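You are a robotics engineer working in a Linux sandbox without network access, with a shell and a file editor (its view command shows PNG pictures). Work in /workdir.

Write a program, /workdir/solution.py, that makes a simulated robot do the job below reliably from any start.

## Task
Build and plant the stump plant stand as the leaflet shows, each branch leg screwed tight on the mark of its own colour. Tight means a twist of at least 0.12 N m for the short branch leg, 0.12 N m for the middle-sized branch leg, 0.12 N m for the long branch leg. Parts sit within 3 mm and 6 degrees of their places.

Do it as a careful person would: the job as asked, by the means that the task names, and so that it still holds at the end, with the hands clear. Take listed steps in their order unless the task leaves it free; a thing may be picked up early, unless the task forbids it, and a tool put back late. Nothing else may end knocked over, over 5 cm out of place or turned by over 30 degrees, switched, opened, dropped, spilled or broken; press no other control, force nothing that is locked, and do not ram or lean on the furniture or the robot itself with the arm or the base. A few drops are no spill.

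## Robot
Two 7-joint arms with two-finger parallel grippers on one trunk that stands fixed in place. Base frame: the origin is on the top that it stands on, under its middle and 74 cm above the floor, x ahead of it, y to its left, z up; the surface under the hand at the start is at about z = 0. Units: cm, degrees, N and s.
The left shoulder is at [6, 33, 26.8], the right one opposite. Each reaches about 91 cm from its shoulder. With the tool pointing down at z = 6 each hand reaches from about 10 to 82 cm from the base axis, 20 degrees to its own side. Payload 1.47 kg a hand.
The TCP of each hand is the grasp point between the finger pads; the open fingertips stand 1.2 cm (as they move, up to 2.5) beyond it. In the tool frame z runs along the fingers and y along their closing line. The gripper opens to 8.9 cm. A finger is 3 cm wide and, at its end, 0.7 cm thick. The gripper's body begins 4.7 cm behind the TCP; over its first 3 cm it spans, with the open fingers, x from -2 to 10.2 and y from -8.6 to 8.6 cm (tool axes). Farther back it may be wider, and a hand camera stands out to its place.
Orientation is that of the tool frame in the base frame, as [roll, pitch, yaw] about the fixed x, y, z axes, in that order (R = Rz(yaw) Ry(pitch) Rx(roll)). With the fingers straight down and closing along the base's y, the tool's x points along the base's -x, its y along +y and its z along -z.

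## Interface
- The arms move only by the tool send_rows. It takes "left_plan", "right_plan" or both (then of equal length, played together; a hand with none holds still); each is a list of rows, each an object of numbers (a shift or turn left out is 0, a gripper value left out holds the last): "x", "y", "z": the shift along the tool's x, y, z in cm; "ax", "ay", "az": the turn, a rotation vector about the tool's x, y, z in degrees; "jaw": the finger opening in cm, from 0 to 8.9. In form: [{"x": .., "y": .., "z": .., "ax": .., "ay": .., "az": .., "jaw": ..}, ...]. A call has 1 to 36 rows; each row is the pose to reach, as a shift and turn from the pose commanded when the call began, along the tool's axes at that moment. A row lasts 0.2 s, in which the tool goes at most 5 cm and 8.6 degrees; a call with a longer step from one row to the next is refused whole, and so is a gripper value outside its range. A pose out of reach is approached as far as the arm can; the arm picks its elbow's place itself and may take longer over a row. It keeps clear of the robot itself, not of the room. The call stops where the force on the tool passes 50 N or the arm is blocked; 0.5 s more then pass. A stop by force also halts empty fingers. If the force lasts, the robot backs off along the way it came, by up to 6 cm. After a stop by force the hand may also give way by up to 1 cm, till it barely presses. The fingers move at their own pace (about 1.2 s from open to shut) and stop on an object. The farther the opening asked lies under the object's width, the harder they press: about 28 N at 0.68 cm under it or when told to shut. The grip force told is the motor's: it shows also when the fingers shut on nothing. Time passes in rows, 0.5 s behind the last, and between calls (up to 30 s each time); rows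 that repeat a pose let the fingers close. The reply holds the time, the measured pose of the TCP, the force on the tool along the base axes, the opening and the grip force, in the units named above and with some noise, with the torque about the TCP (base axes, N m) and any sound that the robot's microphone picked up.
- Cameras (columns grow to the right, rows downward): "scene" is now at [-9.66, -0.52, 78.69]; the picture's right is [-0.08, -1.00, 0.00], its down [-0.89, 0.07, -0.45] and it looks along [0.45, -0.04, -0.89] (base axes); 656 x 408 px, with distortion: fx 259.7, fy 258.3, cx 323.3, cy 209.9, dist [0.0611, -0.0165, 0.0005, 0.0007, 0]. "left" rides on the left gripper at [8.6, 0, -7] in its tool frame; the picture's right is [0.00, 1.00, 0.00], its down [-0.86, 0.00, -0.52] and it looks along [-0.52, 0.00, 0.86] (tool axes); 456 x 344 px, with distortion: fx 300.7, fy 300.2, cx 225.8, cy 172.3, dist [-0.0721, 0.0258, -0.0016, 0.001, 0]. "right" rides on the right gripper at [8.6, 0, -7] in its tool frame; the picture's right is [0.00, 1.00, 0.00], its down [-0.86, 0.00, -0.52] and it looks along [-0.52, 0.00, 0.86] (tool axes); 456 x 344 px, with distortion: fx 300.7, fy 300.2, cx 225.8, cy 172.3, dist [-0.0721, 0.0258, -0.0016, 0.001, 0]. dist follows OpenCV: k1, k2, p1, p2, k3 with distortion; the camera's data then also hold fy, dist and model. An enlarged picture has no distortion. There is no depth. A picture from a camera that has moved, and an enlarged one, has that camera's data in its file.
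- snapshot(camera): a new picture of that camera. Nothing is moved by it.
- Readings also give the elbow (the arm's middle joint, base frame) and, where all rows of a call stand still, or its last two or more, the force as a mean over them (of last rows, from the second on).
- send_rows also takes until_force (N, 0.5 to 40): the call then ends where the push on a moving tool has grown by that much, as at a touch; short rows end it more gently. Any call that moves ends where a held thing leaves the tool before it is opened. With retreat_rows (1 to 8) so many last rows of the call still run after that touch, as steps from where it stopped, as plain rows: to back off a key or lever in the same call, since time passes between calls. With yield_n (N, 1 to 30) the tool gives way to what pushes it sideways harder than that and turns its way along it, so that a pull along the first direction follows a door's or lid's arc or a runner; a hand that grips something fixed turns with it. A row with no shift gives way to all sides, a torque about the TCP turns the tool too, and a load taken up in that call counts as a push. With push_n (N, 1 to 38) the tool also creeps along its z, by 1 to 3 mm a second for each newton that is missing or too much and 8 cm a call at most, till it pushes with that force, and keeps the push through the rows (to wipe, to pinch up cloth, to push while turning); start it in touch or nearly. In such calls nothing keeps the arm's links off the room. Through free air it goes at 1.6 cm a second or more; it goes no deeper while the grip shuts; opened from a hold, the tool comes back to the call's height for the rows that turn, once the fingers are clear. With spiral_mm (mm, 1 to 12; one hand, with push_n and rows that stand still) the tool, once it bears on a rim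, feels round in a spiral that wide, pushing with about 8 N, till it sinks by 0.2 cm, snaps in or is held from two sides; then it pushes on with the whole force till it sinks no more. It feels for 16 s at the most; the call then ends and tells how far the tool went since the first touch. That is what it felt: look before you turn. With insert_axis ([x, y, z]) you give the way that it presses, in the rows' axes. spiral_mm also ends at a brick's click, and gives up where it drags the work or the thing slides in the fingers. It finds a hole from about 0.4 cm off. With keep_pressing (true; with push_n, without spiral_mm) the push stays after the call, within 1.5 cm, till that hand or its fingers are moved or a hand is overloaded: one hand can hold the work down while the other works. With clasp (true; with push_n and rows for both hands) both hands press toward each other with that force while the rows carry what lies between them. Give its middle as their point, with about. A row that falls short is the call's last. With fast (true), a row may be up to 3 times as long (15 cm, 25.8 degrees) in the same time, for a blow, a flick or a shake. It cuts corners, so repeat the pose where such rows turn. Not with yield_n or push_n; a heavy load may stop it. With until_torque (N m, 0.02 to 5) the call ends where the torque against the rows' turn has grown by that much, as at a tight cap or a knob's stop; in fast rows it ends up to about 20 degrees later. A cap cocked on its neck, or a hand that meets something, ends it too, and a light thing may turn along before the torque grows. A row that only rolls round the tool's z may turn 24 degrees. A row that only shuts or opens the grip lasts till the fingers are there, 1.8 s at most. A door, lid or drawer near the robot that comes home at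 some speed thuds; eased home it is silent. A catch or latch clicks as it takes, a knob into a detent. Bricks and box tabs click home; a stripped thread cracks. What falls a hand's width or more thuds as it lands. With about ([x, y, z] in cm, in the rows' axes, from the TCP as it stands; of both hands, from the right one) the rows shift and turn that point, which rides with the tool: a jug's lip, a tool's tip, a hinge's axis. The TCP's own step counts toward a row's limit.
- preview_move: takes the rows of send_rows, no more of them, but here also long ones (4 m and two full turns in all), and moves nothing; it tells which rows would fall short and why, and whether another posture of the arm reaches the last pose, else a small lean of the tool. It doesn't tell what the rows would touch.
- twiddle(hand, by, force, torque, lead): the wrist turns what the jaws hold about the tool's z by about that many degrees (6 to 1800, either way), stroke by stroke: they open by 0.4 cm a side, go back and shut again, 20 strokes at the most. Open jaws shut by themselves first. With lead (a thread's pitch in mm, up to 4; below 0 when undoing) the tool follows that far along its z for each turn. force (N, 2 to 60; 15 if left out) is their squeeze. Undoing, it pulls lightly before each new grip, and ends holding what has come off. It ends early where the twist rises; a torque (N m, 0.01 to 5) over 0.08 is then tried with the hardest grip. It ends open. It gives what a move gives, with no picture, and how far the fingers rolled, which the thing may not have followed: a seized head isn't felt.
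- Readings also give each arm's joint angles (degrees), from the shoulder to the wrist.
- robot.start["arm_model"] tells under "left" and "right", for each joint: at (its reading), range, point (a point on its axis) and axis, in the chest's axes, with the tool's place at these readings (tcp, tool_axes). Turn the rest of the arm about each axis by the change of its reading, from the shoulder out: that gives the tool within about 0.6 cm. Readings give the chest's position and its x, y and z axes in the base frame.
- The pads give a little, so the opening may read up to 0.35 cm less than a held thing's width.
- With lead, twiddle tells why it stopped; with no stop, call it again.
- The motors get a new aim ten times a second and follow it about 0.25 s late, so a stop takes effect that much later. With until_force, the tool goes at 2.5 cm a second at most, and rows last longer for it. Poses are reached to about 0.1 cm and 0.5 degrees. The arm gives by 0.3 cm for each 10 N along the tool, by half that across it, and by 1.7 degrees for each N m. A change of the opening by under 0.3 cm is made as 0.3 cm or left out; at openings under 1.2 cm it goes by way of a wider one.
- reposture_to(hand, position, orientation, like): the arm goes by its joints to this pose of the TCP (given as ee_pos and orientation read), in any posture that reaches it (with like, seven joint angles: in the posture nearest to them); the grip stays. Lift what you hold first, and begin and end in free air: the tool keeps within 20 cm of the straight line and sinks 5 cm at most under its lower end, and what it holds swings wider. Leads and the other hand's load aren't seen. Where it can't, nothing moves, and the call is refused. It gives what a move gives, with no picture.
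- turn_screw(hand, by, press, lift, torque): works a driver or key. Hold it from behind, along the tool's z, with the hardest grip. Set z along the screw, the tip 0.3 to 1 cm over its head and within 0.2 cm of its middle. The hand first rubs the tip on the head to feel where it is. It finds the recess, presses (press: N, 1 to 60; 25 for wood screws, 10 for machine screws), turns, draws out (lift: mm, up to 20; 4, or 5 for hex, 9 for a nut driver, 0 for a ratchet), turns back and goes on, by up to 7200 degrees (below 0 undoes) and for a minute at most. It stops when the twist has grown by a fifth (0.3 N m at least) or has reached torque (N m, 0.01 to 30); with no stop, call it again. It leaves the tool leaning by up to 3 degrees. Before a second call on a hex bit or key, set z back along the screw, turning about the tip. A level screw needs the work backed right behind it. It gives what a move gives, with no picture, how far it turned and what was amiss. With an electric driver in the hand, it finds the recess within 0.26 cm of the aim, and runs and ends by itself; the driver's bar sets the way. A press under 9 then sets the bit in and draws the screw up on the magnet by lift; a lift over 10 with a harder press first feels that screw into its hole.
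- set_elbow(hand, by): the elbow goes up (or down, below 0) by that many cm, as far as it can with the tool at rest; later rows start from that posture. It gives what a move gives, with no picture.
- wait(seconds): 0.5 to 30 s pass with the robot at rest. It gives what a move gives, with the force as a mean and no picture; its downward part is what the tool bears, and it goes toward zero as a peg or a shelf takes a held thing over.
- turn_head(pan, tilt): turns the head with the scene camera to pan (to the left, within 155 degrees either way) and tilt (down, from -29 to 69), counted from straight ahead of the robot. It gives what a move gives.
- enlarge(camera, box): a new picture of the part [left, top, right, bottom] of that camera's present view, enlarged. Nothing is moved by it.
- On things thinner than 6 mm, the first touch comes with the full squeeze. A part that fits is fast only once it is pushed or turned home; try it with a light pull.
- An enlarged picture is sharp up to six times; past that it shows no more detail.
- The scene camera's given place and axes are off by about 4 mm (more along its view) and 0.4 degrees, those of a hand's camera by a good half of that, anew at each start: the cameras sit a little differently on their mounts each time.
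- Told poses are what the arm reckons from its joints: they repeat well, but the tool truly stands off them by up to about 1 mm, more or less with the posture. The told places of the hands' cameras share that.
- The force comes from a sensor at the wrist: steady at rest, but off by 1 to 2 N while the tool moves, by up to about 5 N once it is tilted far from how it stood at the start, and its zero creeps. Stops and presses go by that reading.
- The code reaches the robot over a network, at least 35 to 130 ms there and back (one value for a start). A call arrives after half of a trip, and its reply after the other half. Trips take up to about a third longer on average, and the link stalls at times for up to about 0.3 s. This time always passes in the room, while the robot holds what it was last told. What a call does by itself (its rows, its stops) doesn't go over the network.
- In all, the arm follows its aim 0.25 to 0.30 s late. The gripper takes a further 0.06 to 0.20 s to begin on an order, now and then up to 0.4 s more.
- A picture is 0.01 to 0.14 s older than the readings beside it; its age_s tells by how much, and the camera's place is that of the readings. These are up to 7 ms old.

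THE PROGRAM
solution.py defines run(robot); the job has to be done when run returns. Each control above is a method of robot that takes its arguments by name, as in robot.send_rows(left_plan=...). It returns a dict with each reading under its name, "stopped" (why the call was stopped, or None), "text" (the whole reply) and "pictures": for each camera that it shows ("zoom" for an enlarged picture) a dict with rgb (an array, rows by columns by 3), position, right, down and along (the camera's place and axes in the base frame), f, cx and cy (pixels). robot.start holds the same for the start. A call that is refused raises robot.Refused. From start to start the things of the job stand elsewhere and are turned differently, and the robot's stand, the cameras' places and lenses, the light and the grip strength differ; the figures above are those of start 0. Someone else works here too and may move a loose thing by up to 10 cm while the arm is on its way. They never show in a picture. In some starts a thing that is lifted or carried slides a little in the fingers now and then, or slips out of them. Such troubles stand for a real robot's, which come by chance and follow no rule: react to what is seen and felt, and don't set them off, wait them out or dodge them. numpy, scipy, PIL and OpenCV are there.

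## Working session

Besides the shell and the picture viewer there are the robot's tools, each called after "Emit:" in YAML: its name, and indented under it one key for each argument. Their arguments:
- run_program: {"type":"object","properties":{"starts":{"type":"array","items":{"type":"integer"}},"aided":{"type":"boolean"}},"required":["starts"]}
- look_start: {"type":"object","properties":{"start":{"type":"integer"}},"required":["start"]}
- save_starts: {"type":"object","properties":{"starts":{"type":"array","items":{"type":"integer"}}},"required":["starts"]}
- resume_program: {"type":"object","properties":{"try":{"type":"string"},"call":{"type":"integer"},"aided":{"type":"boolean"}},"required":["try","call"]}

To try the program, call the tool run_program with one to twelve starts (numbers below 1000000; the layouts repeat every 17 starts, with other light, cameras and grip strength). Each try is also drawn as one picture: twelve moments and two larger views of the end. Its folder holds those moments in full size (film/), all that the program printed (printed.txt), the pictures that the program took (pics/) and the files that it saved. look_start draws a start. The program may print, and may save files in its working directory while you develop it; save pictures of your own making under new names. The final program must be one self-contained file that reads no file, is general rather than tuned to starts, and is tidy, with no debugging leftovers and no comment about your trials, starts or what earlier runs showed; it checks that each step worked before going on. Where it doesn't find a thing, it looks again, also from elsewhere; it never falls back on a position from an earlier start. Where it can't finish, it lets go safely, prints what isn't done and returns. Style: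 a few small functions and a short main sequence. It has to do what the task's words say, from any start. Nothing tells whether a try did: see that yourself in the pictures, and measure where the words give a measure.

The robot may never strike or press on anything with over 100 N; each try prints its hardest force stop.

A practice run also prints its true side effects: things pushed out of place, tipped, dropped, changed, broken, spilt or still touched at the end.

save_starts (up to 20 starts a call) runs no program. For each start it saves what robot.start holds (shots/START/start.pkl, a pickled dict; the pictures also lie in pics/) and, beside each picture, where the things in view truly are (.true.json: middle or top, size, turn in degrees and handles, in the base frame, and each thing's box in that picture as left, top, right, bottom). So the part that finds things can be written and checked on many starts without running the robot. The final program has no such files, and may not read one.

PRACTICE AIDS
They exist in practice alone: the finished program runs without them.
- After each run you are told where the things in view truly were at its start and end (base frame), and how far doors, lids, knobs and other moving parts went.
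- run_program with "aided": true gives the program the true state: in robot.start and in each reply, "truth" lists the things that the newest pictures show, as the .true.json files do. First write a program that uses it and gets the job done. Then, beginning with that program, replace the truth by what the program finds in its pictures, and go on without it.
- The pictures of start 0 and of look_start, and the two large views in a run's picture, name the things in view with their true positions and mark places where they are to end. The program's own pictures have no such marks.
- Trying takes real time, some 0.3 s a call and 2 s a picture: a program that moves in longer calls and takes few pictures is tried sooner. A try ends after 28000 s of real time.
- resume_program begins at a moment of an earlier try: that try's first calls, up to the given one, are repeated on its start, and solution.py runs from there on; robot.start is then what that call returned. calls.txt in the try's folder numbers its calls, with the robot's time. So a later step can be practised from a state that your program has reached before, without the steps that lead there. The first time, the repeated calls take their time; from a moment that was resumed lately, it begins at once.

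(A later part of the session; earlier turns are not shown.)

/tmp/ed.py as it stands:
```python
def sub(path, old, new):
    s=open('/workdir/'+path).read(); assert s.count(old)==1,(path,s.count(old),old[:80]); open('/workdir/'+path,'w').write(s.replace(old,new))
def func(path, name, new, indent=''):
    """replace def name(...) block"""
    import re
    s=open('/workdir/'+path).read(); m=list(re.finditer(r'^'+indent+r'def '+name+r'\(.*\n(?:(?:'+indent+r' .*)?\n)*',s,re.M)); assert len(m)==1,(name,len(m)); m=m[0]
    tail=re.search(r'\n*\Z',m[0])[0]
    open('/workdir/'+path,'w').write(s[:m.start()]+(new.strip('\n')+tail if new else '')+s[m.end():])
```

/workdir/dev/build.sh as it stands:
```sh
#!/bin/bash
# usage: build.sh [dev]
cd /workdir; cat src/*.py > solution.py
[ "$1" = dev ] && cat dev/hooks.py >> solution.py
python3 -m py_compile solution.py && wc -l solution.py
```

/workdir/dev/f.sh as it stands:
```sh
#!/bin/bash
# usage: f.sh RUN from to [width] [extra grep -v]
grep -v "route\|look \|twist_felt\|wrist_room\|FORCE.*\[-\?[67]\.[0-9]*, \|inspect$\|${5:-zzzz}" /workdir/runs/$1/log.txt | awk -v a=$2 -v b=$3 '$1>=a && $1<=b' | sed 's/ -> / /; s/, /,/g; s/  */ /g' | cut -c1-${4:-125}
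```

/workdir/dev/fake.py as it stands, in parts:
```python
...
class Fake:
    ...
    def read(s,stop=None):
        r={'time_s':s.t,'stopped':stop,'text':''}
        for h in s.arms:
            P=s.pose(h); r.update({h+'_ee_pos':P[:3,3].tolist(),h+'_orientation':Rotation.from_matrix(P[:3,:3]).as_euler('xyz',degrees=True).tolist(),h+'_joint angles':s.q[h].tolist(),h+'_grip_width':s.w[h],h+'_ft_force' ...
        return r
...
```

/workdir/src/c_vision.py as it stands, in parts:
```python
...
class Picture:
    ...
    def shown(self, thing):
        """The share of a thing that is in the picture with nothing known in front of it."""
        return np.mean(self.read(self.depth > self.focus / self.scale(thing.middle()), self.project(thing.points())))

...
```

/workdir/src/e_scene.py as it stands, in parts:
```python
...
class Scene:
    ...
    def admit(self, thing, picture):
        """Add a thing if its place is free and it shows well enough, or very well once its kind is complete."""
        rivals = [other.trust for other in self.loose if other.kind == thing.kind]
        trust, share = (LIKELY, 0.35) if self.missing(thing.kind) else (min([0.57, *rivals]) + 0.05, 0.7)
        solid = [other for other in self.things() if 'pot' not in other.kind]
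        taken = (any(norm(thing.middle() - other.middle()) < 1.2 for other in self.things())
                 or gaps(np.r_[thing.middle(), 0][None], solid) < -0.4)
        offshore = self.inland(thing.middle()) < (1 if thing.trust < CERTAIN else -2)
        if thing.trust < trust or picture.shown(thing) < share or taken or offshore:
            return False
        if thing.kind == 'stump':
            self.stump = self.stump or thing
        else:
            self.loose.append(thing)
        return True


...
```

```bash
cd /workdir && python3 - <<'E'
exec(open('/tmp/ed.py').read())
sub('src/e_scene.py',"""        if thing.trust < trust or picture.shown(thing) < share or taken or offshore:
            return False
        if thing.kind == 'stump':
            self.stump = self.stump or thing
""","""        faint = thing.trust < trust or picture.shown(thing) < share
        if faint or taken or offshore or thing.kind == 'stump' and self.stump:
            return False
        if thing.kind == 'stump':
            self.stump = thing
""")
E
head -20 /tmp/f6.txt; cat dev/fake.py
```

```text
== 6
BUG *((i*7)%3)) for i,x in enumerate(c)])[b]
                 ~~~~~~^^^^^^^^^^^^^^^^^^^^^^^^^^^^^^^^^^^^^^^^^^^
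  File "/workdir/dev/fake.py", line 5, in rgb_of
    b,rg,bg=[m for n,m,_ in COLOURS if n==c][{'grey':-1,'wood':-1,'table':0,'blue':2}.get(c,0)]; g=b-(rg+bg)/3
            ~~~~~~~~~~~~~~~~~~~~~~~~~~~~~~~~^^^^^^^^^^^^^^^^^^^^^^^^^^^^^^^^^^^^^^^^^^^^^^^^^^^
IndexError: list index out of range

11 Setback: list index out of range.
BUG *((i*7)%3)) for i,x in enumerate(c)])[b]
                 ~~~~~~^^^^^^^^^^^^^^^^^^^^^^^^^^^^^^^^^^^^^^^^^^^
  File "/workdir/dev/fake.py", line 5, in rgb_of
    b,rg,bg=[m for n,m,_ in COLOURS if n==c][{'grey':-1,'wood':-1,'table':0,'blue':2}.get(c,0)]; g=b-(rg+bg)/3
            ~~~~~~~~~~~~~~~~~~~~~~~~~~~~~~~~^^^^^^^^^^^^^^^^^^^^^^^^^^^^^^^^^^^^^^^^^^^^^^^^^^^
IndexError: list index out of range

18 Setback: list index out of range.
BUG *((i*7)%3)) for i,x in enumerate(c)])[b]
                 ~~~~~~^^^^^^^^^^^^^^^^^^^^^^^^^^^^^^^^^^^^^^^^^^^
  File "/workdir/dev/fake.py", line 5, in rgb_of
exec(open('/workdir/dev/lib.py').read())
import io
def rgb_of(c):
    c='wood' if c=='plank' else c
    b,rg,bg=[m for n,m,_ in COLOURS if n==c][{'grey':-1,'wood':-1,'table':0,'blue':2}.get(c,0)]; g=b-(rg+bg)/3
    return ((np.exp([g+rg,g,g+bg])-.1)*(105,115,92)).clip(0,255)
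class Fake:
    class Refused(Exception): pass
    def __init__(s,n,seed=0):
        st,o,things=truths(n); L=pickle.load(open('/workdir/data/leaf.pkl','rb'))[n]; s.T,s.half=L[1:]; s.leaf=Thing('leaflet',L[0]); s.rng=np.random.default_rng(seed)
        s.things=[t for t in things if t.kind!='leaflet']; s.arms={h:Arm(st,h) for h in('left','right')}; s.q={h:np.array(st[h+'_joint angles'],float) for h in s.arms}
        if seed:
            s.things=[t for t in s.things if t.kind in('stump','strip','long leg')]
            s.things=[t.at(frame(t.pose[:3,3])@spin(s.rng.uniform(0,360))) if t.kind=='stump' else t for t in s.things]
        for k in STOCK:
            while sum(t.kind==k for t in s.things)<STOCK[k]:
                p=np.r_[s.rng.uniform((3,-70),(85,30)),0]; t=resting(Thing(k,np.eye(4)),p,90 if 'leg' in k else 0,s.rng.uniform(0,360)); pts=np.pad(t.points()[::5],((0,0),(0,1)))[None]
                if (s.half-np.abs(placed(inv(s.T),p)[:2])).min()>4 and gaps(pts,s.things+[s.leaf,Thing('post',np.eye(4))])[0]>2.5 and placed(inv(s.leaf.pose),p)[1]<-10 and min(norm(p-a.base) for a in s.arms.values())>11.5 and 12<norm(p-[x for x in s.things if x.kind=='stump'][0].middle())<45: s.things.append(t)
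        s.w={h:8.9 for h in s.arms}; s.held={h:None for h in s.arms}; s.t=0; s.turn={}; s.tz={h:0 for h in s.arms}; s.head=o['wide'][0]; s.pan=-10; s.hits=[]
        s.cam={h:inv(s.pose(h))@Picture(st['pictures'][h]).pose for h in s.arms}; s.start=dict(st); s.start.update(s.read()); s.st=st
    def pose(s,h): return s.arms[h].poses(s.q[h][None])[0]
    def read(s,stop=None):
        r={'time_s':s.t,'stopped':stop,'text':''}
        for h in s.arms:
            P=s.pose(h); r.update({h+'_ee_pos':P[:3,3].tolist(),h+'_orientation':Rotation.from_matrix(P[:3,:3]).as_euler('xyz',degrees=True).tolist(),h+'_joint angles':s.q[h].tolist(),h+'_grip_width':s.w[h],h+'_ft_force':[0,0,0],h+'_ft_torque':[0,0,s.tz[h]]})
        return r
    def turn_head(s,pan,tilt): s.pan=pan; s.t+=1; return s.read()
    def wait(s,seconds): s.t+=seconds; return s.read()
    def enlarge(s,camera,box):
        if camera=='scene': base=s.head; C=Picture(base).pose; C=frame(C[:3,3])@spin(s.pan+10)@frame(-C[:3,3])@C
        else: base=s.st['pictures'][camera]; C=s.pose(camera)@s.cam[camera]
        H,W=base['rgb'].shape[:2]; z=W/(box[2]-box[0])
        d=dict(rgb=np.zeros((H,W,3),np.uint8),position=C[:3,3],right=C[:3,0],down=C[:3,1],along=C[:3,2],f=base['f']*z,cx=(base['cx']-box[0])*z,cy=(base['cy']-box[1])*z); P=Picture(d)
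        ths=[t for t in s.things+[s.leaf] if placed(inv(C),t.middle())[2]>3]; b,c=draw(ths,P) if ths else (np.zeros((H,W),int),['table'])
        im=np.array([rgb_of(x if x not in('rough','room') else 'bark')*(.8+.2*((i*7)%3)) for i,x in enumerate(c)])[b]
        g=P.at_height(np.mgrid[:W,:H].T.astype(float),0); out=(np.abs(placed(inv(s.T),g)[...,:2])>s.half).any(2); im[out&(b==0)]=rgb_of('bark')
        d['rgb']=(im+s.rng.normal(0,1.5,im.shape)).clip(1,255).astype(np.uint8); return dict(s.read(),pictures={'zoom':d})
    def put(s,h,q):
        s.q[h]=q
        if s.held[h]: t,rel=s.held[h]; t.pose=s.pose(h)@rel
        B=s.arms[h].balls(q[None],s.w[h]); P=s.pose(h)
        g=gaps(B[:,7:],[t for t in s.things+[s.leaf] if not(s.held[h] and t is s.held[h][0]) and apart(t.pose@frame((0,0,GRIPS[t.kind].height if t.kind in GRIPS else 0)),P)>2.6])[0]
        if g<-.05: s.hits.append((round(s.t),round(g,2)))
    def reposture_to(s,hand,position,orientation,like):
        for q in np.linspace(s.q[hand],like,8)[1:]: s.put(hand,q)
        s.t+=2.2; return s.read()
    def send_rows(s,left_plan=None,right_plan=None,until_force=None,until_torque=None,push_n=None,spiral_mm=None):
        h='left' if left_plan else 'right'; rows=left_plan or right_plan; P0=s.pose(h); s.t+=.6; assert len(rows)<=36; last=np.zeros(6)
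        for r in rows:
            v=np.array([r.get(k,0) for k in ROW]); assert norm(v[:3]-last[:3])<=5 and norm(v[3:]-last[3:])<=(24 if set(r)=={'az'} else 8.6); s.t+=.2; d=v-last; last=v
            P=P0@frame(v[:3],v[3:]); q,ok=s.arms[h].postures(P[None],s.q[h][None])
            if set(r)=={'az'}: q=s.q[h][None]+np.eye(7)[6]*d[5]*s.arms[h].mirror; ok=[abs(q[0,6])<179]
            if not ok[0]: s.hits.append((round(s.t),'reach')); return s.read()
            s.put(h,q[0])
            if s.held[h]:
                t=s.held[h][0]
                if 'leg' in t.kind and 4.5<t.pose[2,3]<5.7 and set(r)=={'az'}:
                    s.turn[t.kind]=s.turn.get(t.kind,0)+d[5]
                    if s.turn[t.kind]>1430:
                        s.tz[h]+=.08; t.pose[2,3]=5; s.held[h]=(t,inv(s.pose(h))@t.pose)
                        if until_torque: return s.read('as asked')
                st=[x for x in s.things if x.kind=='stump'][0]; floor=0
                for m in COLUMNS:
                    if t.kind in COLUMNS[m] and apart(st.pose@STUDS[m],t.pose)<1: l=COLUMNS[m].index(t.kind); floor=seat_of(m,l)[2,3]+.4*(l==0)
                z=t.points()[:,2].min()
                if until_force and z<floor: s.put(h,s.arms[h].postures(lifted(P,floor-z)[None],q)[0][0]); return s.read('as asked')
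            if 'jaw' in r:
                s.w[h]=r['jaw']; s.held[h]=None; s.tz[h]=0; s.t+=.6*(len(rows)==1)
                for t in s.things:
                    if t.kind in GRIPS and r['jaw']<GRIPS[t.kind].width:
                        g=placed(inv(P)@t.pose,(0,0,GRIPS[t.kind].height))
                        if abs(g[0])<1.6 and abs(g[1])<1 and 0<g[2]<fingertip(GRIPS[t.kind].width): t.pose=P@frame((0,-g[1],0))@inv(P)@t.pose; s.held[h]=(t,inv(P)@t.pose); s.w[h]=GRIPS[t.kind].width
        return s.read()
if __name__=='__main__':
    base=dict(globals())
    for a in sys.argv[1:]:
        n,_,seed=a.partition(':'); os.makedirs(f'/tmp/fake/{a}',exist_ok=True); os.chdir('/workdir'); R=Fake(int(n),int(seed or 0)); os.chdir(f'/tmp/fake/{a}')
        G={}; exec(compile(open('/workdir/solution.py').read(),'solution.py','exec'),G); sys.stdout.write(f'== {a}\n'); G['run'](R); print('hits',R.hits[:8],flush=True)
```

```bash
cd /workdir && sed -i "s/    c='wood' if c=='plank' else c/    c={'plank':'wood','grit':'grey'}.get(c,c)/" dev/fake.py && dev/build.sh dev; (OMP_NUM_THREADS=1 python3 dev/fake.py 6 2 > /tmp/f6.txt 2>&1 & OMP_NUM_THREADS=1 python3 dev/fake.py 15 10 > /tmp/f15.txt 2>&1; wait); tail -n 12 /tmp/f6.txt /tmp/f15.txt
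```

```text
2022 solution.py
==> /tmp/f6.txt <==
== 6
816 The stand is built and planted.
real 79 cpu 79
hits [(470, 'reach')]
== 2
873 The stand is built and planted.
real 103 cpu 180
hits []

==> /tmp/f15.txt <==
== 15
842 The stand is built and planted.
real 98 cpu 98
hits []
== 10
858 The stand is built and planted.
real 78 cpu 175
hits []
```

Emit:
run_program:
  starts: [49,50,51,52,53,54,55,56,57,58,59,60]
  aided: false

```text
start 49: the program ran to its end; ended at 1321 s after 834 calls; force stops 0; side effects: none; picture: runs/029_start49/film.png
truly, at the start (base frame, cm): stump foot middle [26.9, -33.5, 2.9], turned -129.0 degrees; log slice middle [46.8, -28.8, 1.0], turned -85.0 degrees; pot saucer middle [47.5, -39.1, 0.8], turned -44.0 degrees; rosette succulent middle [41.0, -52.6, 2.9], turned -26.0 degrees; log slice middle [6.0, -19.7, 1.0], turned -148.0 degrees; blue thumb pot middle [50.7, -62.6, 2.1], turned 52.0 degrees; barrel cactus middle [14.9, -61.2, 3.2], turned -103.0 degrees; log slice middle [35.9, -8.8, 1.0], turned 35.0 degrees; pot saucer middle [38.7, -60.1, 0.8], turned 106.0 degrees; yellow thumb pot middle [53.0, -72.9, 2.1], turned 132.0 degrees; column cactus middle [42.3, -72.1, 4.0], turned -137.0 degrees; short branch leg middle [26.2, -7.9, 1.1], turned -166.0 degrees; middle-sized branch leg middle [44.6, 0.7, 1.1], turned -167.0 degrees; long branch leg middle [47.0, -6.9, 5.9], turned -90.0 degrees; plant stand leaflet middle [62.4, -34.4, 13.3], turned -90.0 degrees; peg strip middle [47.0, -12.9, 1.1], turned -90.0 degrees
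truly, at the end (base frame, cm): stump foot middle [27.0, -33.5, 2.9], turned -129.0 degrees; log slice middle [23.1, -30.4, 9.0], turned -128.0 degrees; pot saucer middle [31.6, -31.7, 15.6], turned 52.0 degrees; orange thumb pot middle [23.1, -30.5, 12.2], turned -70.0 degrees; rosette succulent middle [23.1, -30.5, 13.6], turned 10.0 degrees; log slice middle [31.6, -31.7, 14.2], turned 111.0 degrees; pot saucer middle [23.2, -30.4, 10.4], turned 100.0 degrees; blue thumb pot middle [26.3, -38.6, 14.8], turned 28.0 degrees; barrel cactus middle [26.3, -38.7, 16.5], turned -36.0 degrees; log slice middle [26.2, -38.5, 11.6], turned -10.0 degrees; pot saucer middle [26.2, -38.6, 13.0], turned -174.0 degrees; yellow thumb pot middle [31.7, -31.8, 17.4], turned 168.0 degrees; column cactus middle [31.7, -31.8, 19.9], turned -87.0 degrees; middle-sized branch leg middle [26.2, -38.5, 8.4], turned 36.0 degrees; long branch leg middle [31.6, -31.7, 9.7], turned -114.0 degrees
733 Setback: the fingers did not get down to the slice.
957 Setback: the orange pot does not sit in its place.
1320 The stand is built and planted.
real 2450 cpu 173

start 50: the program ran to its end; ended at 1159 s after 762 calls; force stops 0; side effects: none; picture: runs/029_start50/film.png
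truly, at the start (base frame, cm): stump foot middle [28.0, -29.6, 2.9], turned -51.0 degrees; log slice middle [10.1, -21.6, 1.0], turned -82.0 degrees; pot saucer middle [48.5, -17.6, 0.8], turned 30.0 degrees; orange thumb pot middle [62.5, -40.5, 2.1], turned -166.0 degrees; rosette succulent middle [48.5, -31.0, 2.9], turned 84.0 degrees; log slice middle [7.2, -8.7, 1.0], turned 50.0 degrees; pot saucer middle [70.5, -34.4, 0.8], turned -178.0 degrees; blue thumb pot middle [67.7, -23.9, 2.1], turned 110.0 degrees; barrel cactus middle [30.9, -50.3, 3.2], turned -133.0 degrees; log slice middle [36.5, -11.9, 1.0], turned -68.0 degrees; pot saucer middle [42.5, -52.2, 0.8], turned 93.0 degrees; yellow thumb pot middle [41.9, -21.8, 2.1], turned 126.0 degrees; column cactus middle [41.9, -41.1, 4.0], turned -8.0 degrees; short branch leg middle [20.6, 12.0, 1.1], turned 112.0 degrees; middle-sized branch leg middle [10.3, 7.8, 1.1], turned 103.0 degrees; long branch leg middle [16.3, 1.4, 5.9], turned -24.0 degrees
truly, at the end (base frame, cm): stump foot middle [27.9, -29.1, 2.9], turned -49.0 degrees; log slice middle [32.7, -30.8, 11.6], turned 72.0 degrees; pot saucer middle [27.1, -24.2, 15.6], turned 176.0 degrees; orange thumb pot middle [24.4, -32.4, 12.2], turned 65.0 degrees; rosette succulent middle [24.5, -32.3, 13.6], turned 80.0 degrees; log slice middle [27.0, -24.2, 14.2], turned 12.0 degrees; pot saucer middle [32.7, -30.8, 13.0], turned -167.0 degrees; blue thumb pot middle [32.8, -30.7, 14.8], turned 105.0 degrees; barrel cactus middle [32.8, -30.7, 16.5], turned -92.0 degrees; log slice middle [24.2, -32.4, 9.0], turned 133.0 degrees; pot saucer middle [24.2, -32.5, 10.4], turned 88.0 degrees; yellow thumb pot middle [27.1, -24.1, 17.4],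 turned 136.0 degrees; column cactus middle [27.1, -24.1, 19.9], turned 33.0 degrees; long branch leg middle [26.9, -24.2, 9.7], turned -163.0 degrees
748 Setback: the fingers missed the slice.
1158 The stand is built and planted.
real 2211 cpu 132

start 51: the program ran to its end; ended at 974 s after 640 calls; force stops 0; side effects: none; picture: runs/029_start51/film.png
truly, at the start (base frame, cm): stump foot middle [30.9, -17.6, 2.9], turned 38.0 degrees; log slice middle [13.6, 9.3, 1.0], turned 37.0 degrees; pot saucer middle [42.2, -27.9, 0.8], turned -34.0 degrees; orange thumb pot middle [65.6, -31.0, 2.1], turned 32.0 degrees; rosette succulent middle [28.8, -39.9, 2.9], turned -162.0 degrees; log slice middle [6.8, -10.2, 1.0], turned 103.0 degrees; pot saucer middle [50.2, -36.5, 0.8], turned -17.0 degrees; blue thumb pot middle [53.6, -28.2, 2.1], turned -59.0 degrees; barrel cactus middle [41.9, -44.9, 3.2], turned -132.0 degrees; log slice middle [21.5, -2.3, 1.0], turned 143.0 degrees; pot saucer middle [69.4, -16.0, 0.8], turned -72.0 degrees; yellow thumb pot middle [61.6, -39.6, 2.1], turned 119.0 degrees; column cactus middle [50.7, -46.3, 4.0], turned 58.0 degrees; short branch leg middle [24.6, 2.6, 1.1], turned -139.0 degrees; middle-sized branch leg middle [21.8, 14.7, 1.1], turned -20.0 degrees; long branch leg middle [25.7, 9.7, 5.9], turned -39.0 degrees
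truly, at the end (base frame, cm): stump foot middle [30.9, -17.7, 2.9], turned 38.0 degrees; log slice middle [32.7, -13.1, 11.6], turned -22.0 degrees; pot saucer middle [26.0, -18.4, 15.6], turned -41.0 degrees; orange thumb pot middle [34.0, -21.6, 12.2], turned 100.0 degrees; rosette succulent middle [34.0, -21.7, 13.6], turned -124.0 degrees; log slice middle [34.0, -21.7, 9.0], turned 38.0 degrees; pot saucer middle [32.8, -13.1, 13.0], turned 96.0 degrees; blue thumb pot middle [32.8, -13.1, 14.8], turned -96.0 degrees; barrel cactus middle [32.9, -13.1, 16.5], turned -79.0 degrees; log slice middle [25.9, -18.4, 14.2], turned 97.0 degrees; pot saucer middle [34.0, -21.7, 10.4], turned -4.0 degrees; yellow thumb pot middle [26.0, -18.4, 17.4], turned 157.0 degrees; column cactus middle [26.1, -18.4, 19.9], turned 111.0 degrees; middle-sized branch leg middle [32.8, -13.1, 8.4], turned -25.0 degrees; long branch leg middle [25.9, -18.4, 9.7], turned -15.0 degrees
974 The stand is built and planted.
real 1852 cpu 80

start 52: the program ran to its end; ended at 1189 s after 770 calls; force stops 0; side effects: none; picture: runs/029_start52/film.png
truly, at the start (base frame, cm): stump foot middle [35.4, -17.3, 2.9], turned -22.0 degrees; log slice middle [27.9, 2.8, 1.0], turned -10.0 degrees; pot saucer middle [46.7, -1.2, 0.8], turned 66.0 degrees; orange thumb pot middle [56.5, -31.3, 2.1], turned -128.0 degrees; rosette succulent middle [54.5, -24.0, 2.9], turned 57.0 degrees; log slice middle [8.3, -19.6, 1.0], turned 111.0 degrees; pot saucer middle [65.0, -23.4, 0.8], turned 174.0 degrees; blue thumb pot middle [53.8, -52.3, 2.1], turned -86.0 degrees; barrel cactus middle [48.1, -32.5, 3.2], turned 165.0 degrees; log slice middle [15.8, 13.1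, 1.0], turned 69.0 degrees; pot saucer middle [76.5, -31.9, 0.8], turned -138.0 degrees; yellow thumb pot middle [66.4, -38.2, 2.1], turned -78.0 degrees; column cactus middle [57.8, -15.3, 4.0], turned -28.0 degrees; short branch leg middle [40.3, 3.6, 2.3], turned -143.0 degrees; middle-sized branch leg middle [37.7, 16.0, 1.1], turned -152.0 degrees; long branch leg middle [31.0, 14.2, 5.9], turned -45.0 degrees
truly, at the end (base frame, cm): stump foot middle [35.2, -17.5, 2.9], turned -26.0 degrees; log slice middle [32.4, -13.3, 14.2], turned 34.0 degrees; pot saucer middle [40.2, -17.0, 13.0], turned -93.0 degrees; orange thumb pot middle [33.0, -21.8, 12.2], turned -19.0 degrees; rosette succulent middle [32.9, -21.9, 13.6], turned 62.0 degrees; log slice middle [33.0, -22.0, 9.0], turned 156.0 degrees; pot saucer middle [33.1, -21.9, 10.4], turned 134.0 degrees; blue thumb pot middle [40.1, -17.0, 14.8], turned 8.0 degrees; barrel cactus middle [40.1, -16.9, 16.5], turned -176.0 degrees; log slice middle [40.1, -17.1, 11.6], turned -83.0 degrees; pot saucer middle [32.3, -13.2, 15.6], turned 2.0 degrees; yellow thumb pot middle [32.4, -13.2, 17.4], turned 5.0 degrees; column cactus middle [32.4, -13.2, 19.9], turned -8.0 degrees; short branch leg middle [33.0, -22.0, 7.1], turned 13.0 degrees; middle-sized branch leg middle [40.2, -17.1, 8.4], turned -68.0 degrees; long branch leg middle [32.3, -13.3, 9.7], turned -65.0 degrees
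98 Setback: the fingers missed the saucer.
144 Setback: no hand can get at the short leg.
173 Setback: no hand can get at the short leg.
1052 Setback: the yellow pot does not sit in its place.
1189 The stand is built and planted.
real 2196 cpu 147

start 53: the program ran to its end; ended at 1095 s after 730 calls; force stops 0; side effects: none; picture: runs/029_start53/film.png
truly, at the start (base frame, cm): stump foot middle [28.1, -27.1, 2.9], turned -129.0 degrees; log slice middle [10.0, -21.2, 1.0], turned -138.0 degrees; pot saucer middle [39.3, -13.8, 0.8], turned -44.0 degrees; orange thumb pot middle [49.2, -26.2, 2.1], turned 116.0 degrees; rosette succulent middle [51.9, -53.3, 2.9], turned 3.0 degrees; log slice middle [3.0, -11.3, 1.0], turned 38.0 degrees; pot saucer middle [44.5, -34.2, 0.8], turned -79.0 degrees; blue thumb pot middle [47.7, -16.5, 2.1], turned 50.0 degrees; barrel cactus middle [29.5, -47.7, 3.2], turned -11.0 degrees; log slice middle [22.7, -3.9, 1.0], turned -9.0 degrees; pot saucer middle [52.6, -41.5, 0.8], turned -130.0 degrees; yellow thumb pot middle [64.6, -27.5, 2.1], turned -10.0 degrees; column cactus middle [75.1, -31.2, 4.0], turned -153.0 degrees; short branch leg middle [36.7, -7.2, 1.1], turned 142.0 degrees; middle-sized branch leg middle [13.3, 10.3, 1.1], turned -150.0 degrees; long branch leg middle [24.8, 7.5, 5.9], turned -42.0 degrees
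truly, at the end (base frame, cm): stump foot middle [28.1, -26.9, 2.9], turned -131.0 degrees; log slice middle [27.1, -31.9, 11.6], turned 169.0 degrees; pot saucer middle [27.1, -31.9, 13.0], turned -71.0 degrees; orange thumb pot middle [24.4, -23.6, 12.2], turned 150.0 degrees; rosette succulent middle [24.4, -23.6, 13.6], turned 51.0 degrees; log slice middle [32.8, -25.4, 14.2], turned -73.0 degrees; pot saucer middle [24.4, -23.7, 10.4], turned -60.0 degrees; blue thumb pot middle [27.2, -31.9, 14.8], turned 38.0 degrees; barrel cactus middle [27.2, -31.9, 16.5], turned 23.0 degrees; log slice middle [24.3, -23.7, 9.0], turned 50.0 degrees; pot saucer middle [32.9, -25.4, 15.6], turned -172.0 degrees; yellow thumb pot middle [32.9, -25.4, 17.4], turned 8.0 degrees; column cactus middle [33.0, -25.4, 19.9], turned -136.0 degrees; short branch leg middle [24.3, -23.7, 7.1], turned -161.0 degrees; middle-sized branch leg middle [27.1, -31.9, 8.4], turned -74.0 degrees; long branch leg middle [32.8, -25.3, 9.7], turned -98.0 degrees
265 Setback: the fingers missed the middle leg.
1094 The stand is built and planted.
real 2105 cpu 115

start 54: the program ran to its end; ended at 1110 s after 744 calls; force stops 0; side effects: none; picture: runs/029_start54/film.png
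truly, at the start (base frame, cm): stump foot middle [37.0, -22.6, 2.9], turned 34.0 degrees; log slice middle [25.7, -7.4, 1.0], turned 36.0 degrees; pot saucer middle [66.4, -27.3, 0.8], turned -98.0 degrees; orange thumb pot middle [79.2, -27.9, 2.1], turned -45.0 degrees; rosette succulent middle [60.4, -21.8, 2.9], turned -22.0 degrees; log slice middle [16.9, 0.8, 1.0], turned -39.0 degrees; pot saucer middle [56.3, -28.9, 0.8], turned 123.0 degrees; blue thumb pot middle [46.1, -7.5, 2.1], turned -169.0 degrees; barrel cactus middle [73.2, -35.3, 3.2], turned -159.0 degrees; log slice middle [25.0, 7.7, 1.0], turned -74.0 degrees; pot saucer middle [52.6, -45.7, 0.8], turned 155.0 degrees; yellow thumb pot middle [78.3, -18.2, 2.1], turned 24.0 degrees; column cactus middle [55.7, -10.6, 4.0], turned 174.0 degrees; short branch leg middle [40.3, 3.6, 2.3], turned -174.0 degrees; middle-sized branch leg middle [35.4, 19.6, 1.1], turned -172.0 degrees; long branch leg middle [31.0, 14.2, 5.9], turned -45.0 degrees
truly, at the end (base frame, cm): stump foot middle [36.8, -22.6, 2.9], turned 34.0 degrees; log slice middle [39.0, -18.1, 11.6], turned -28.0 degrees; pot saucer middle [39.7, -26.8, 10.4], turned 177.0 degrees; orange thumb pot middle [39.8, -26.8, 12.2], turned 79.0 degrees; rosette succulent middle [39.8, -26.8, 13.6], turned -18.0 degrees; log slice middle [39.6, -26.8, 9.0], turned -148.0 degrees; pot saucer middle [39.0, -18.1, 13.0], turned -113.0 degrees; blue thumb pot middle [39.1, -18.1, 14.8], turned 179.0 degrees; barrel cactus middle [39.2, -18.0, 16.5], turned -140.0 degrees; log slice middle [31.8, -23.0, 14.2], turned -86.0 degrees; pot saucer middle [31.9, -22.9, 15.6], turned -94.0 degrees; yellow thumb pot middle [31.9, -22.9, 17.4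], turned 103.0 degrees; column cactus middle [31.9, -22.9, 19.9], turned 162.0 degrees; short branch leg middle [39.6, -26.7, 7.1], turned -9.0 degrees; middle-sized branch leg middle [39.0, -18.1, 8.4], turned -167.0 degrees; long branch leg middle [31.8, -23.0, 9.7], turned -86.0 degrees
678 Setback: the saucer did not find its seat.
686 Setback: the saucer did not find its seat.
694 Setback: the saucer did not find its seat.
1109 The stand is built and planted.
real 2134 cpu 130

start 55: the program ran to its end; ended at 1165 s after 777 calls; force stops 0; side effects: none; picture: runs/029_start55/film.png
truly, at the start (base frame, cm): stump foot middle [44.4, -1.5, 2.9], turned 0.0 degrees; log slice middle [27.7, -1.4, 1.0], turned 27.0 degrees; pot saucer middle [50.0, -15.2, 0.8], turned 12.0 degrees; orange thumb pot middle [78.2, 6.1, 2.1], turned -8.0 degrees; rosette succulent middle [57.8, 11.8, 2.9], turned -173.0 degrees; log slice middle [11.3, -9.0, 1.0], turned -43.0 degrees; pot saucer middle [71.6, -6.2, 0.8], turned -18.0 degrees; blue thumb pot middle [64.9, 16.1, 2.1], turned -30.0 degrees; barrel cactus middle [74.7, 25.6, 3.2], turned -18.0 degrees; log slice middle [8.7, 20.1, 1.0], turned -95.0 degrees; pot saucer middle [80.0, -10.5, 0.8], turned -23.0 degrees; yellow thumb pot middle [59.1, -2.5, 2.1], turned -2.0 degrees; column cactus middle [65.7, 7.0, 4.0], turned -171.0 degrees; short branch leg middle [15.6, 10.9, 1.1], turned 120.0 degrees; middle-sized branch leg middle [43.5, 10.3, 1.1], turned -45.0 degrees; long branch leg middle [23.8, 14.3, 5.9], turned -4.0 degrees
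truly, at the end (base frame, cm): stump foot middle [44.4, -1.4, 2.9], turned 0.0 degrees; log slice middle [44.4, -6.4, 9.0], turned 0.0 degrees; pot saucer middle [48.6, 1.0, 13.0], turned 61.0 degrees; orange thumb pot middle [44.6, -6.4, 12.2], turned 28.0 degrees; rosette succulent middle [44.5, -6.4, 13.6], turned 163.0 degrees; log slice middle [48.7, 1.1, 11.6], turned -60.0 degrees; pot saucer middle [44.5, -6.4, 10.4], turned -17.0 degrees; blue thumb pot middle [48.8, 1.1, 14.8], turned 15.0 degrees; barrel cactus middle [48.9, 1.1, 16.5], turned -53.0 degrees; log slice middle [40.1, 1.1, 14.2], turned -120.0 degrees; pot saucer middle [40.1, 1.1, 15.6], turned 37.0 degrees; yellow thumb pot middle [40.1, 1.2, 17.4], turned -16.0 degrees; column cactus middle [40.1, 1.2, 19.9], turned 174.0 degrees; middle-sized branch leg middle [48.7, 1.1, 8.4], turned -175.0 degrees; long branch leg middle [40.1, 1.1, 9.7], turned 10.0 degrees
894 Setback: the blue pot did not find its seat.
906 Setback: the blue pot did not find its seat.
916 Setback: the blue pot did not find its seat.
991 Setback: the blue pot does not sit in its place.
1165 The stand is built and planted.
real 2217 cpu 112

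start 56: the program ran to its end; ended at 1012 s after 694 calls; force stops 0; side effects: none; picture: runs/029_start56/film.png
truly, at the start (base frame, cm): stump foot middle [27.3, -11.8, 2.9], turned -93.0 degrees; log slice middle [34.8, 5.1, 1.0], turned 6.0 degrees; pot saucer middle [27.7, -28.9, 0.8], turned 15.0 degrees; orange thumb pot middle [54.8, -41.6, 2.1], turned 70.0 degrees; rosette succulent middle [42.4, -15.5, 2.9], turned -64.0 degrees; log slice middle [22.9, 22.5, 1.0], turned 17.0 degrees; pot saucer middle [24.8, -39.8, 0.8], turned -132.0 degrees; blue thumb pot middle [46.2, -43.4, 2.1], turned 159.0 degrees; log slice middle [34.6, 19.0, 1.0], turned -40.0 degrees; pot saucer middle [37.7, -31.0, 0.8], turned -78.0 degrees; yellow thumb pot middle [43.6, -23.0, 2.1], turned 123.0 degrees; column cactus middle [41.6, -5.2, 4.0], turned 16.0 degrees; short branch leg middle [32.6, 27.1, 1.1], turned 172.0 degrees; middle-sized branch leg middle [21.0, 13.8, 1.1], turned -154.0 degrees; long branch leg middle [45.6, 23.7, 5.9], turned -86.0 degrees; plant stand leaflet middle [61.6, -6.8, 13.3], turned -90.0 degrees
truly, at the end (base frame, cm): stump foot middle [27.4, -11.8, 2.9], turned -94.0 degrees; log slice middle [22.4, -11.5, 9.0], turned -93.0 degrees; pot saucer middle [22.4, -11.6, 10.4], turned 68.0 degrees; orange thumb pot middle [22.4, -11.5, 12.2], turned -159.0 degrees; rosette succulent middle [22.5, -11.5, 13.6], turned -37.0 degrees; log slice middle [30.2, -7.6, 14.2], turned -34.0 degrees; pot saucer middle [29.6, -16.3, 13.0], turned -66.0 degrees; blue thumb pot middle [29.7, -16.2, 14.8], turned 170.0 degrees; barrel cactus middle [29.7, -16.2, 16.5], turned 100.0 degrees; log slice middle [29.6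, -16.3, 11.6], turned -153.0 degrees; pot saucer middle [30.1, -7.6, 15.6], turned -112.0 degrees; yellow thumb pot middle [30.2, -7.5, 17.4], turned 164.0 degrees; column cactus middle [30.2, -7.5, 19.9], turned 27.0 degrees; middle-sized branch leg middle [29.6, -16.3, 8.4], turned 32.0 degrees; long branch leg middle [30.2, -7.6, 9.7], turned -135.0 degrees
108 Setback: the short leg slipped out of the fingers.
1011 The stand is built and planted.
real 1921 cpu 104

start 57: the program ran to its end; ended at 7000 s after 2109 calls; force stops 2, the hardest at 65 N; side effects: ps saucer1 broken; picture: runs/029_start57/film.png
truly, at the start (base frame, cm): stump foot middle [26.0, -36.2, 2.9], turned -89.0 degrees; log slice middle [16.9, -17.6, 1.0], turned 71.0 degrees; pot saucer middle [53.9, -62.2, 0.8], turned -51.0 degrees; orange thumb pot middle [37.1, -60.0, 2.1], turned -134.0 degrees; rosette succulent middle [44.6, -49.1, 2.9], turned 119.0 degrees; log slice middle [21.2, 1.3, 1.0], turned 67.0 degrees; pot saucer middle [22.6, -62.8, 0.8], turned -89.0 degrees; blue thumb pot middle [16.7, -54.1, 2.1], turned 3.0 degrees; barrel cactus middle [41.0, -40.5, 3.2], turned 78.0 degrees; log slice middle [36.0, -13.4, 1.0], turned -84.0 degrees; pot saucer middle [32.7, -70.6, 0.8], turned 90.0 degrees; yellow thumb pot middle [5.8, -51.0, 2.1], turned 73.0 degrees; column cactus middle [45.7, -30.7, 4.0], turned -96.0 degrees; short branch leg middle [27.4, -16.5, 1.1], turned 84.0 degrees; middle-sized branch leg middle [39.2, -4.9, 1.1], turned -166.0 degrees; long branch leg middle [46.9, -6.7, 5.9], turned -89.0 degrees
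truly, at the end (base frame, cm): stump foot middle [24.5, -61.1, 2.9], turned 152.0 degrees; log slice middle [16.9, -17.6, 1.0], turned 71.0 degrees; pot saucer middle [53.9, -62.2, 0.8], turned -51.0 degrees; orange thumb pot middle [39.7, -59.7, 2.1], turned -127.0 degrees; rosette succulent middle [44.6, -49.1, 2.9], turned 119.0 degrees; log slice middle [21.2, 1.3, 1.0], turned 67.0 degrees; blue thumb pot middle [13.1, -50.6, 2.1], turned 30.0 degrees; barrel cactus middle [41.0, -40.5, 3.2], turned 78.0 degrees; log slice middle [36.0, -13.4, 1.0], turned -84.0 degrees; pot saucer middle [36.8, -71.4, 0.8], turned 117.0 degrees; column cactus middle [45.7, -30.7, 4.0], turned -96.0 degrees; short branch leg middle [26.8, -56.7, 7.1], turned -96.0 degrees; middle-sized branch leg middle [19.5, -61.3, 8.4], turned -80.0 degrees; long branch leg middle [12.4, 29.1, 1.1], turned -39.0 degrees
490 Setback: the long leg did not find its seat.
491 Setback: the stand is not where it was.
500 Setback: the long leg met something on the way down.
506 Setback: stopped in row 1 (right hand): the force on the tool passed its limit at 50 N (the readings are from 
515 Setback: the long leg met something on the way down.
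522 Setback: the long leg met something on the way down.
529 Setback: the long leg met something on the way down.
535 Setback: the long leg met something on the way down.
6999 Not done: the long leg over the blue mark, the slice over the red mark, the slice over the yellow mark, the sl
real 13959 cpu 4348

start 58: the program ran to its end; ended at 931 s after 637 calls; force stops 0; side effects: none; picture: runs/029_start58/film.png
truly, at the start (base frame, cm): stump foot middle [27.9, -21.1, 2.9], turned -132.0 degrees; log slice middle [18.0, -5.8, 1.0], turned -25.0 degrees; pot saucer middle [41.3, -48.6, 0.8], turned -2.0 degrees; orange thumb pot middle [67.1, -16.5, 2.1], turned -158.0 degrees; rosette succulent middle [74.9, -22.3, 2.9], turned 1.0 degrees; log slice middle [16.3, 10.0, 1.0], turned 140.0 degrees; pot saucer middle [62.9, -34.1, 0.8], turned -113.0 degrees; blue thumb pot middle [34.5, -39.0, 2.1], turned -30.0 degrees; barrel cactus middle [49.0, -17.0, 3.2], turned 148.0 degrees; log slice middle [8.7, -16.0, 1.0], turned -56.0 degrees; pot saucer middle [44.3, -34.2, 0.8], turned -94.0 degrees; yellow thumb pot middle [56.7, -27.1, 2.1], turned 89.0 degrees; column cactus middle [53.3, -37.8, 4.0], turned -113.0 degrees; short branch leg middle [41.0, -11.1, 1.1], turned 71.0 degrees; middle-sized branch leg middle [36.9, -0.5, 1.1], turned 163.0 degrees; long branch leg middle [23.1, 16.6, 5.9], turned -44.0 degrees
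truly, at the end (base frame, cm): stump foot middle [27.8, -21.3, 2.9], turned -132.0 degrees; log slice middle [26.8, -26.2, 11.6], turned -13.0 degrees; pot saucer middle [32.6, -19.7, 15.6], turned -13.0 degrees; orange thumb pot middle [24.1, -18.0, 12.2], turned -154.0 degrees; rosette succulent middle [24.1, -18.0, 13.6], turned 34.0 degrees; log slice middle [32.6, -19.7, 14.2], turned 109.0 degrees; pot saucer middle [26.9, -26.3, 13.0], turned -111.0 degrees; blue thumb pot middle [26.9, -26.2, 14.8], turned -42.0 degrees; barrel cactus middle [26.9, -26.2, 16.5], turned 151.0 degrees; log slice middle [24.1, -18.0, 9.0], turned 49.0 degrees; pot saucer middle [24.1, -18.0, 10.4], turned -75.0 degrees; yellow thumb pot middle [32.6, -19.7, 17.4], turned 107.0 degrees; column cactus middle [32.6, -19.8, 19.9], turned -80.0 degrees; short branch leg middle [24.1, -17.9, 7.1], turned -13.0 degrees; middle-sized branch leg middle [26.8, -26.2, 8.4], turned -118.0 degrees; long branch leg middle [32.6, -19.7, 9.7], turned -100.0 degrees
931 The stand is built and planted.
real 1885 cpu 79

start 59: the program ran to its end; ended at 1116 s after 759 calls; force stops 0; side effects: none; picture: runs/029_start59/film.png
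truly, at the start (base frame, cm): stump foot middle [38.1, 3.7, 2.9], turned -176.0 degrees; log slice middle [58.1, 4.5, 1.0], turned -148.0 degrees; pot saucer middle [4.3, 15.9, 0.8], turned 178.0 degrees; orange thumb pot middle [16.6, 14.6, 2.1], turned 85.0 degrees; rosette succulent middle [39.0, -10.8, 2.9], turned -91.0 degrees; log slice middle [74.7, 1.8, 1.0], turned -70.0 degrees; pot saucer middle [3.7, -18.8, 0.8], turned 96.0 degrees; blue thumb pot middle [18.7, -3.6, 2.1], turned 141.0 degrees; barrel cactus middle [32.4, -12.4, 3.2], turned -68.0 degrees; log slice middle [71.3, -22.5, 1.0], turned 150.0 degrees; pot saucer middle [11.9, -12.7, 0.8], turned 94.0 degrees; yellow thumb pot middle [10.1, 6.3, 2.1], turned -12.0 degrees; column cactus middle [10.9, -22.4, 4.0], turned -90.0 degrees; short branch leg middle [56.7, -11.9, 1.1], turned 169.0 degrees; middle-sized branch leg middle [21.4, -18.7, 1.1], turned 81.0 degrees; long branch leg middle [61.0, -17.1, 5.9], turned -177.0 degrees
truly, at the end (base frame, cm): stump foot middle [37.9, 3.7, 2.9], turned -176.0 degrees; log slice middle [37.5, 8.7, 9.0], turned -177.0 degrees; pot saucer middle [42.4, 1.6, 15.6], turned 51.0 degrees; orange thumb pot middle [37.5, 8.7, 12.2], turned 88.0 degrees; rosette succulent middle [37.5, 8.7, 13.6], turned -72.0 degrees; log slice middle [42.4, 1.6, 14.2], turned -117.0 degrees; pot saucer middle [33.6, 1.0, 13.0], turned 84.0 degrees; blue thumb pot middle [33.5, 0.9, 14.8], turned 70.0 degrees; barrel cactus middle [33.5, 0.8, 16.5], turned -49.0 degrees; log slice middle [33.7, 0.9, 11.6], turned 124.0 degrees; pot saucer middle [37.6, 8.6, 10.4], turned 69.0 degrees; yellow thumb pot middle [42.3, 1.5, 17.4], turned -78.0 degrees; column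 cactus middle [42.3, 1.5, 19.9], turned -97.0 degrees; short branch leg middle [37.5, 8.7, 7.1], turned 170.0 degrees; middle-sized branch leg middle [33.7, 0.9, 8.4], turned -103.0 degrees; long branch leg middle [42.4, 1.6, 9.7], turned -142.0 degrees
122 Setback: the fingers missed the short leg.
917 Setback: the yellow pot does not sit in its place.
945 Setback: the yellow pot does not sit in its place.
1116 The stand is built and planted.
real 2219 cpu 105

start 60: the program ran to its end; ended at 1014 s after 643 calls; force stops 0; side effects: none; picture: runs/029_start60/film.png
truly, at the start (base frame, cm): stump foot middle [35.9, -20.8, 2.9], turned -53.0 degrees; log slice middle [20.0, -14.1, 1.0], turned 47.0 degrees; pot saucer middle [44.5, -37.1, 0.8], turned -53.0 degrees; orange thumb pot middle [55.2, -13.2, 2.1], turned -145.0 degrees; rosette succulent middle [52.5, -33.5, 2.9], turned -11.0 degrees; log slice middle [10.3, -8.5, 1.0], turned 85.0 degrees; pot saucer middle [47.8, -9.0, 0.8], turned 86.0 degrees; blue thumb pot middle [78.6, -24.8, 2.1], turned -22.0 degrees; barrel cactus middle [53.5, -41.9, 3.2], turned 54.0 degrees; log slice middle [39.4, 27.9, 1.0], turned 159.0 degrees; pot saucer middle [68.9, -33.6, 0.8], turned -34.0 degrees; yellow thumb pot middle [57.5, -25.5, 2.1], turned -172.0 degrees; column cactus middle [59.8, -39.1, 4.0], turned -129.0 degrees; short branch leg middle [11.6, 2.2, 1.1], turned -20.0 degrees; middle-sized branch leg middle [17.8, 8.7, 1.1], turned -119.0 degrees; long branch leg middle [33.2, 5.8, 5.9], turned -46.0 degrees
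truly, at the end (base frame, cm): stump foot middle [35.6, -20.9, 2.9], turned -53.0 degrees; log slice middle [35.0, -15.9, 14.2], turned -174.0 degrees; pot saucer middle [40.3, -22.8, 13.0], turned 16.0 degrees; orange thumb pot middle [31.6, -23.9, 12.2], turned 84.0 degrees; rosette succulent middle [31.6, -23.9, 13.6], turned 6.0 degrees; log slice middle [40.2, -22.8, 11.6], turned 66.0 degrees; pot saucer middle [35.0, -15.9, 15.6], turned 117.0 degrees; blue thumb pot middle [40.2, -22.8, 14.8], turned 50.0 degrees; barrel cactus middle [40.2, -22.8, 16.5], turned 77.0 degrees; log slice middle [31.6, -23.9, 9.0], turned 127.0 degrees; pot saucer middle [31.6, -23.8, 10.4], turned -4.0 degrees; yellow thumb pot middle [35.0, -15.9, 17.4], turned -149.0 degrees; column cactus middle [35.0, -15.9, 19.9], turned -92.0 degrees; middle-sized branch leg middle [40.2, -22.9, 8.4], turned -48.0 degrees; long branch leg middle [35.0, -15.9, 9.7], turned -65.0 degrees
587 Setback: the slice slipped out of the fingers.
1014 The stand is built and planted.
real 2058 cpu 144
```

```bash
cd /workdir; dev/f.sh 029_start57 440 560 170 | head -70
```

```text
 440.4 ## The middle leg is tight.
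 440.4 pick_up long leg 0.66 [47,-7] z1.2 right cost 1.0 tilt -0 w 3.7
 444.4 scrutinise long leg 0.43 [47,-7] z1.2 
 461.6 close_on seeming [0.12,0.01,-0.04] [-1.28,-0.0] 
 462.9 pick_up w 2.21
 462.9 mount right blue 0
 466.4 load moved [-0.14,-0.03,-0.04] [0.24,-0.0] w 2.21 ADOPT [-0.21,-0.0] 
 466.4 locate_stand True [25.94,-35.98,-89.79] 
 472.3 touch_down 1.02 off [0.0,-0.0] [0.4,0.4,0.4]
 478.4 FORCE call 301 send_rows right [8.7,4.5,2.2] [0.2,0.08,0.01]
 480.8 FORCE call 303 send_rows right [-5.3,-4.5,7.0] [-0.03,0.09,0.0]
 483.2 FORCE call 305 send_rows right [0.5,9.5,0.0] [0.18,0.11,-0.27]
 488.1 sink False [-0.4,0.11,0.62] [3.6,-7.4,3.1]
 490.1 FORCE call 310 send_rows right [0.3,0.0,-16.2] [0.02,0.06,0.0]
 490.1 ## Setback: the long leg did not find its seat.
 490.1 mount right blue 0
 491.5 FORCE call 311 reposture_to right [0.7,-0.2,-16.4] [0.03,0.13,-0.01]
 491.5 load moved [0.0,0.0,0.0] [0.0,-0.0] w 2.21 
 491.5 locate_stand False [25.94,-35.98,-89.79] 
 491.5 ## Setback: the stand is not where it was.
 494.3 FORCE call 313 send_rows right [0.4,0.0,-15.8] [0.0,0.07,0.0]
 498.7 load moved [-0.29,-0.0,-0.06] [-6.41,-0.0] w 2.16 ADOPT [-0.37,-0.0] 
 499.6 FORCE call 316 send_rows right [-1.3,-2.0,9.5] [-0.16,0.25,0.01]
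 500.7 touch_down 5.83 off [0.18,0.0] [0.9,-0.5,0.0]
 500.7 ## Setback: the long leg met something on the way down.
 505.6 load moved [0.0,0.0,0.0] [0.0,-0.0] w 2.16 
 506.9 STOP call 322 send_rows stopped in row 1 (right hand): the force on the tool passed its limit at 50 N (the readings are from after the stop); the commanded pose is
 506.9 ## Setback: stopped in row 1 (right hand): the force on the tool passed its limit at 50 N (the readings are from after the stop); the commanded pose is now the mea
 513.4 load moved [0.0,0.0,0.0] [0.0,-0.0] w 2.21 
 514.4 FORCE call 326 send_rows right [1.7,14.5,9.5] [0.2,-0.07,0.23]
 515.4 touch_down 6.14 off [-0.05,1.16] [0.1,0.4,0.5]
 515.4 ## Setback: the long leg met something on the way down.
 520.5 load moved [0.0,0.0,0.0] [0.0,-0.0] w 2.21 
 522.6 touch_down 4.94 off [-0.34,0.41] [-0.2,1.1,0.8]
 522.6 ## Setback: the long leg met something on the way down.
 527.2 load moved [0.0,0.0,0.0] [0.0,-0.0] w 2.21 
 529.2 touch_down 4.95 off [-0.23,0.23] [0.3,0.4,0.8]
 529.2 ## Setback: the long leg met something on the way down.
 533.5 load moved [0.0,0.0,0.0] [0.0,-0.0] w 2.21 
 534.5 FORCE call 343 send_rows right [-9.3,-2.4,17.8] [-0.29,0.1,-0.1]
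 535.6 touch_down 6.12 off [-0.36,0.49] [-1.1,-1.6,1.8]
 535.6 ## Setback: the long leg met something on the way down.
 539.1 load moved [0.0,0.0,0.0] [0.0,-0.0] w 2.21 
 540.1 FORCE call 348 send_rows right [-10.4,0.6,7.6] [0.05,0.23,0.01]
 540.8 touch_down 5.21 off [-0.5,0.24] [-0.7,-0.4,0.3]
 540.8 ## Setback: the long leg met something on the way down.
 545.8 load moved [0.0,0.0,0.0] [0.0,-0.0] w 2.21 
 548.0 touch_down 4.92 off [0.06,0.1] [0.4,0.4,-0.1]
 548.0 ## Setback: the long leg met something on the way down.
 553.1 load moved [0.0,0.0,0.0] [0.0,-0.0] w 2.21 
 556.1 touch_down 3.12 off [0.01,0.03] [0.1,-0.5,0.4]
 556.1 ## Setback: the long leg met something on the way down.
```

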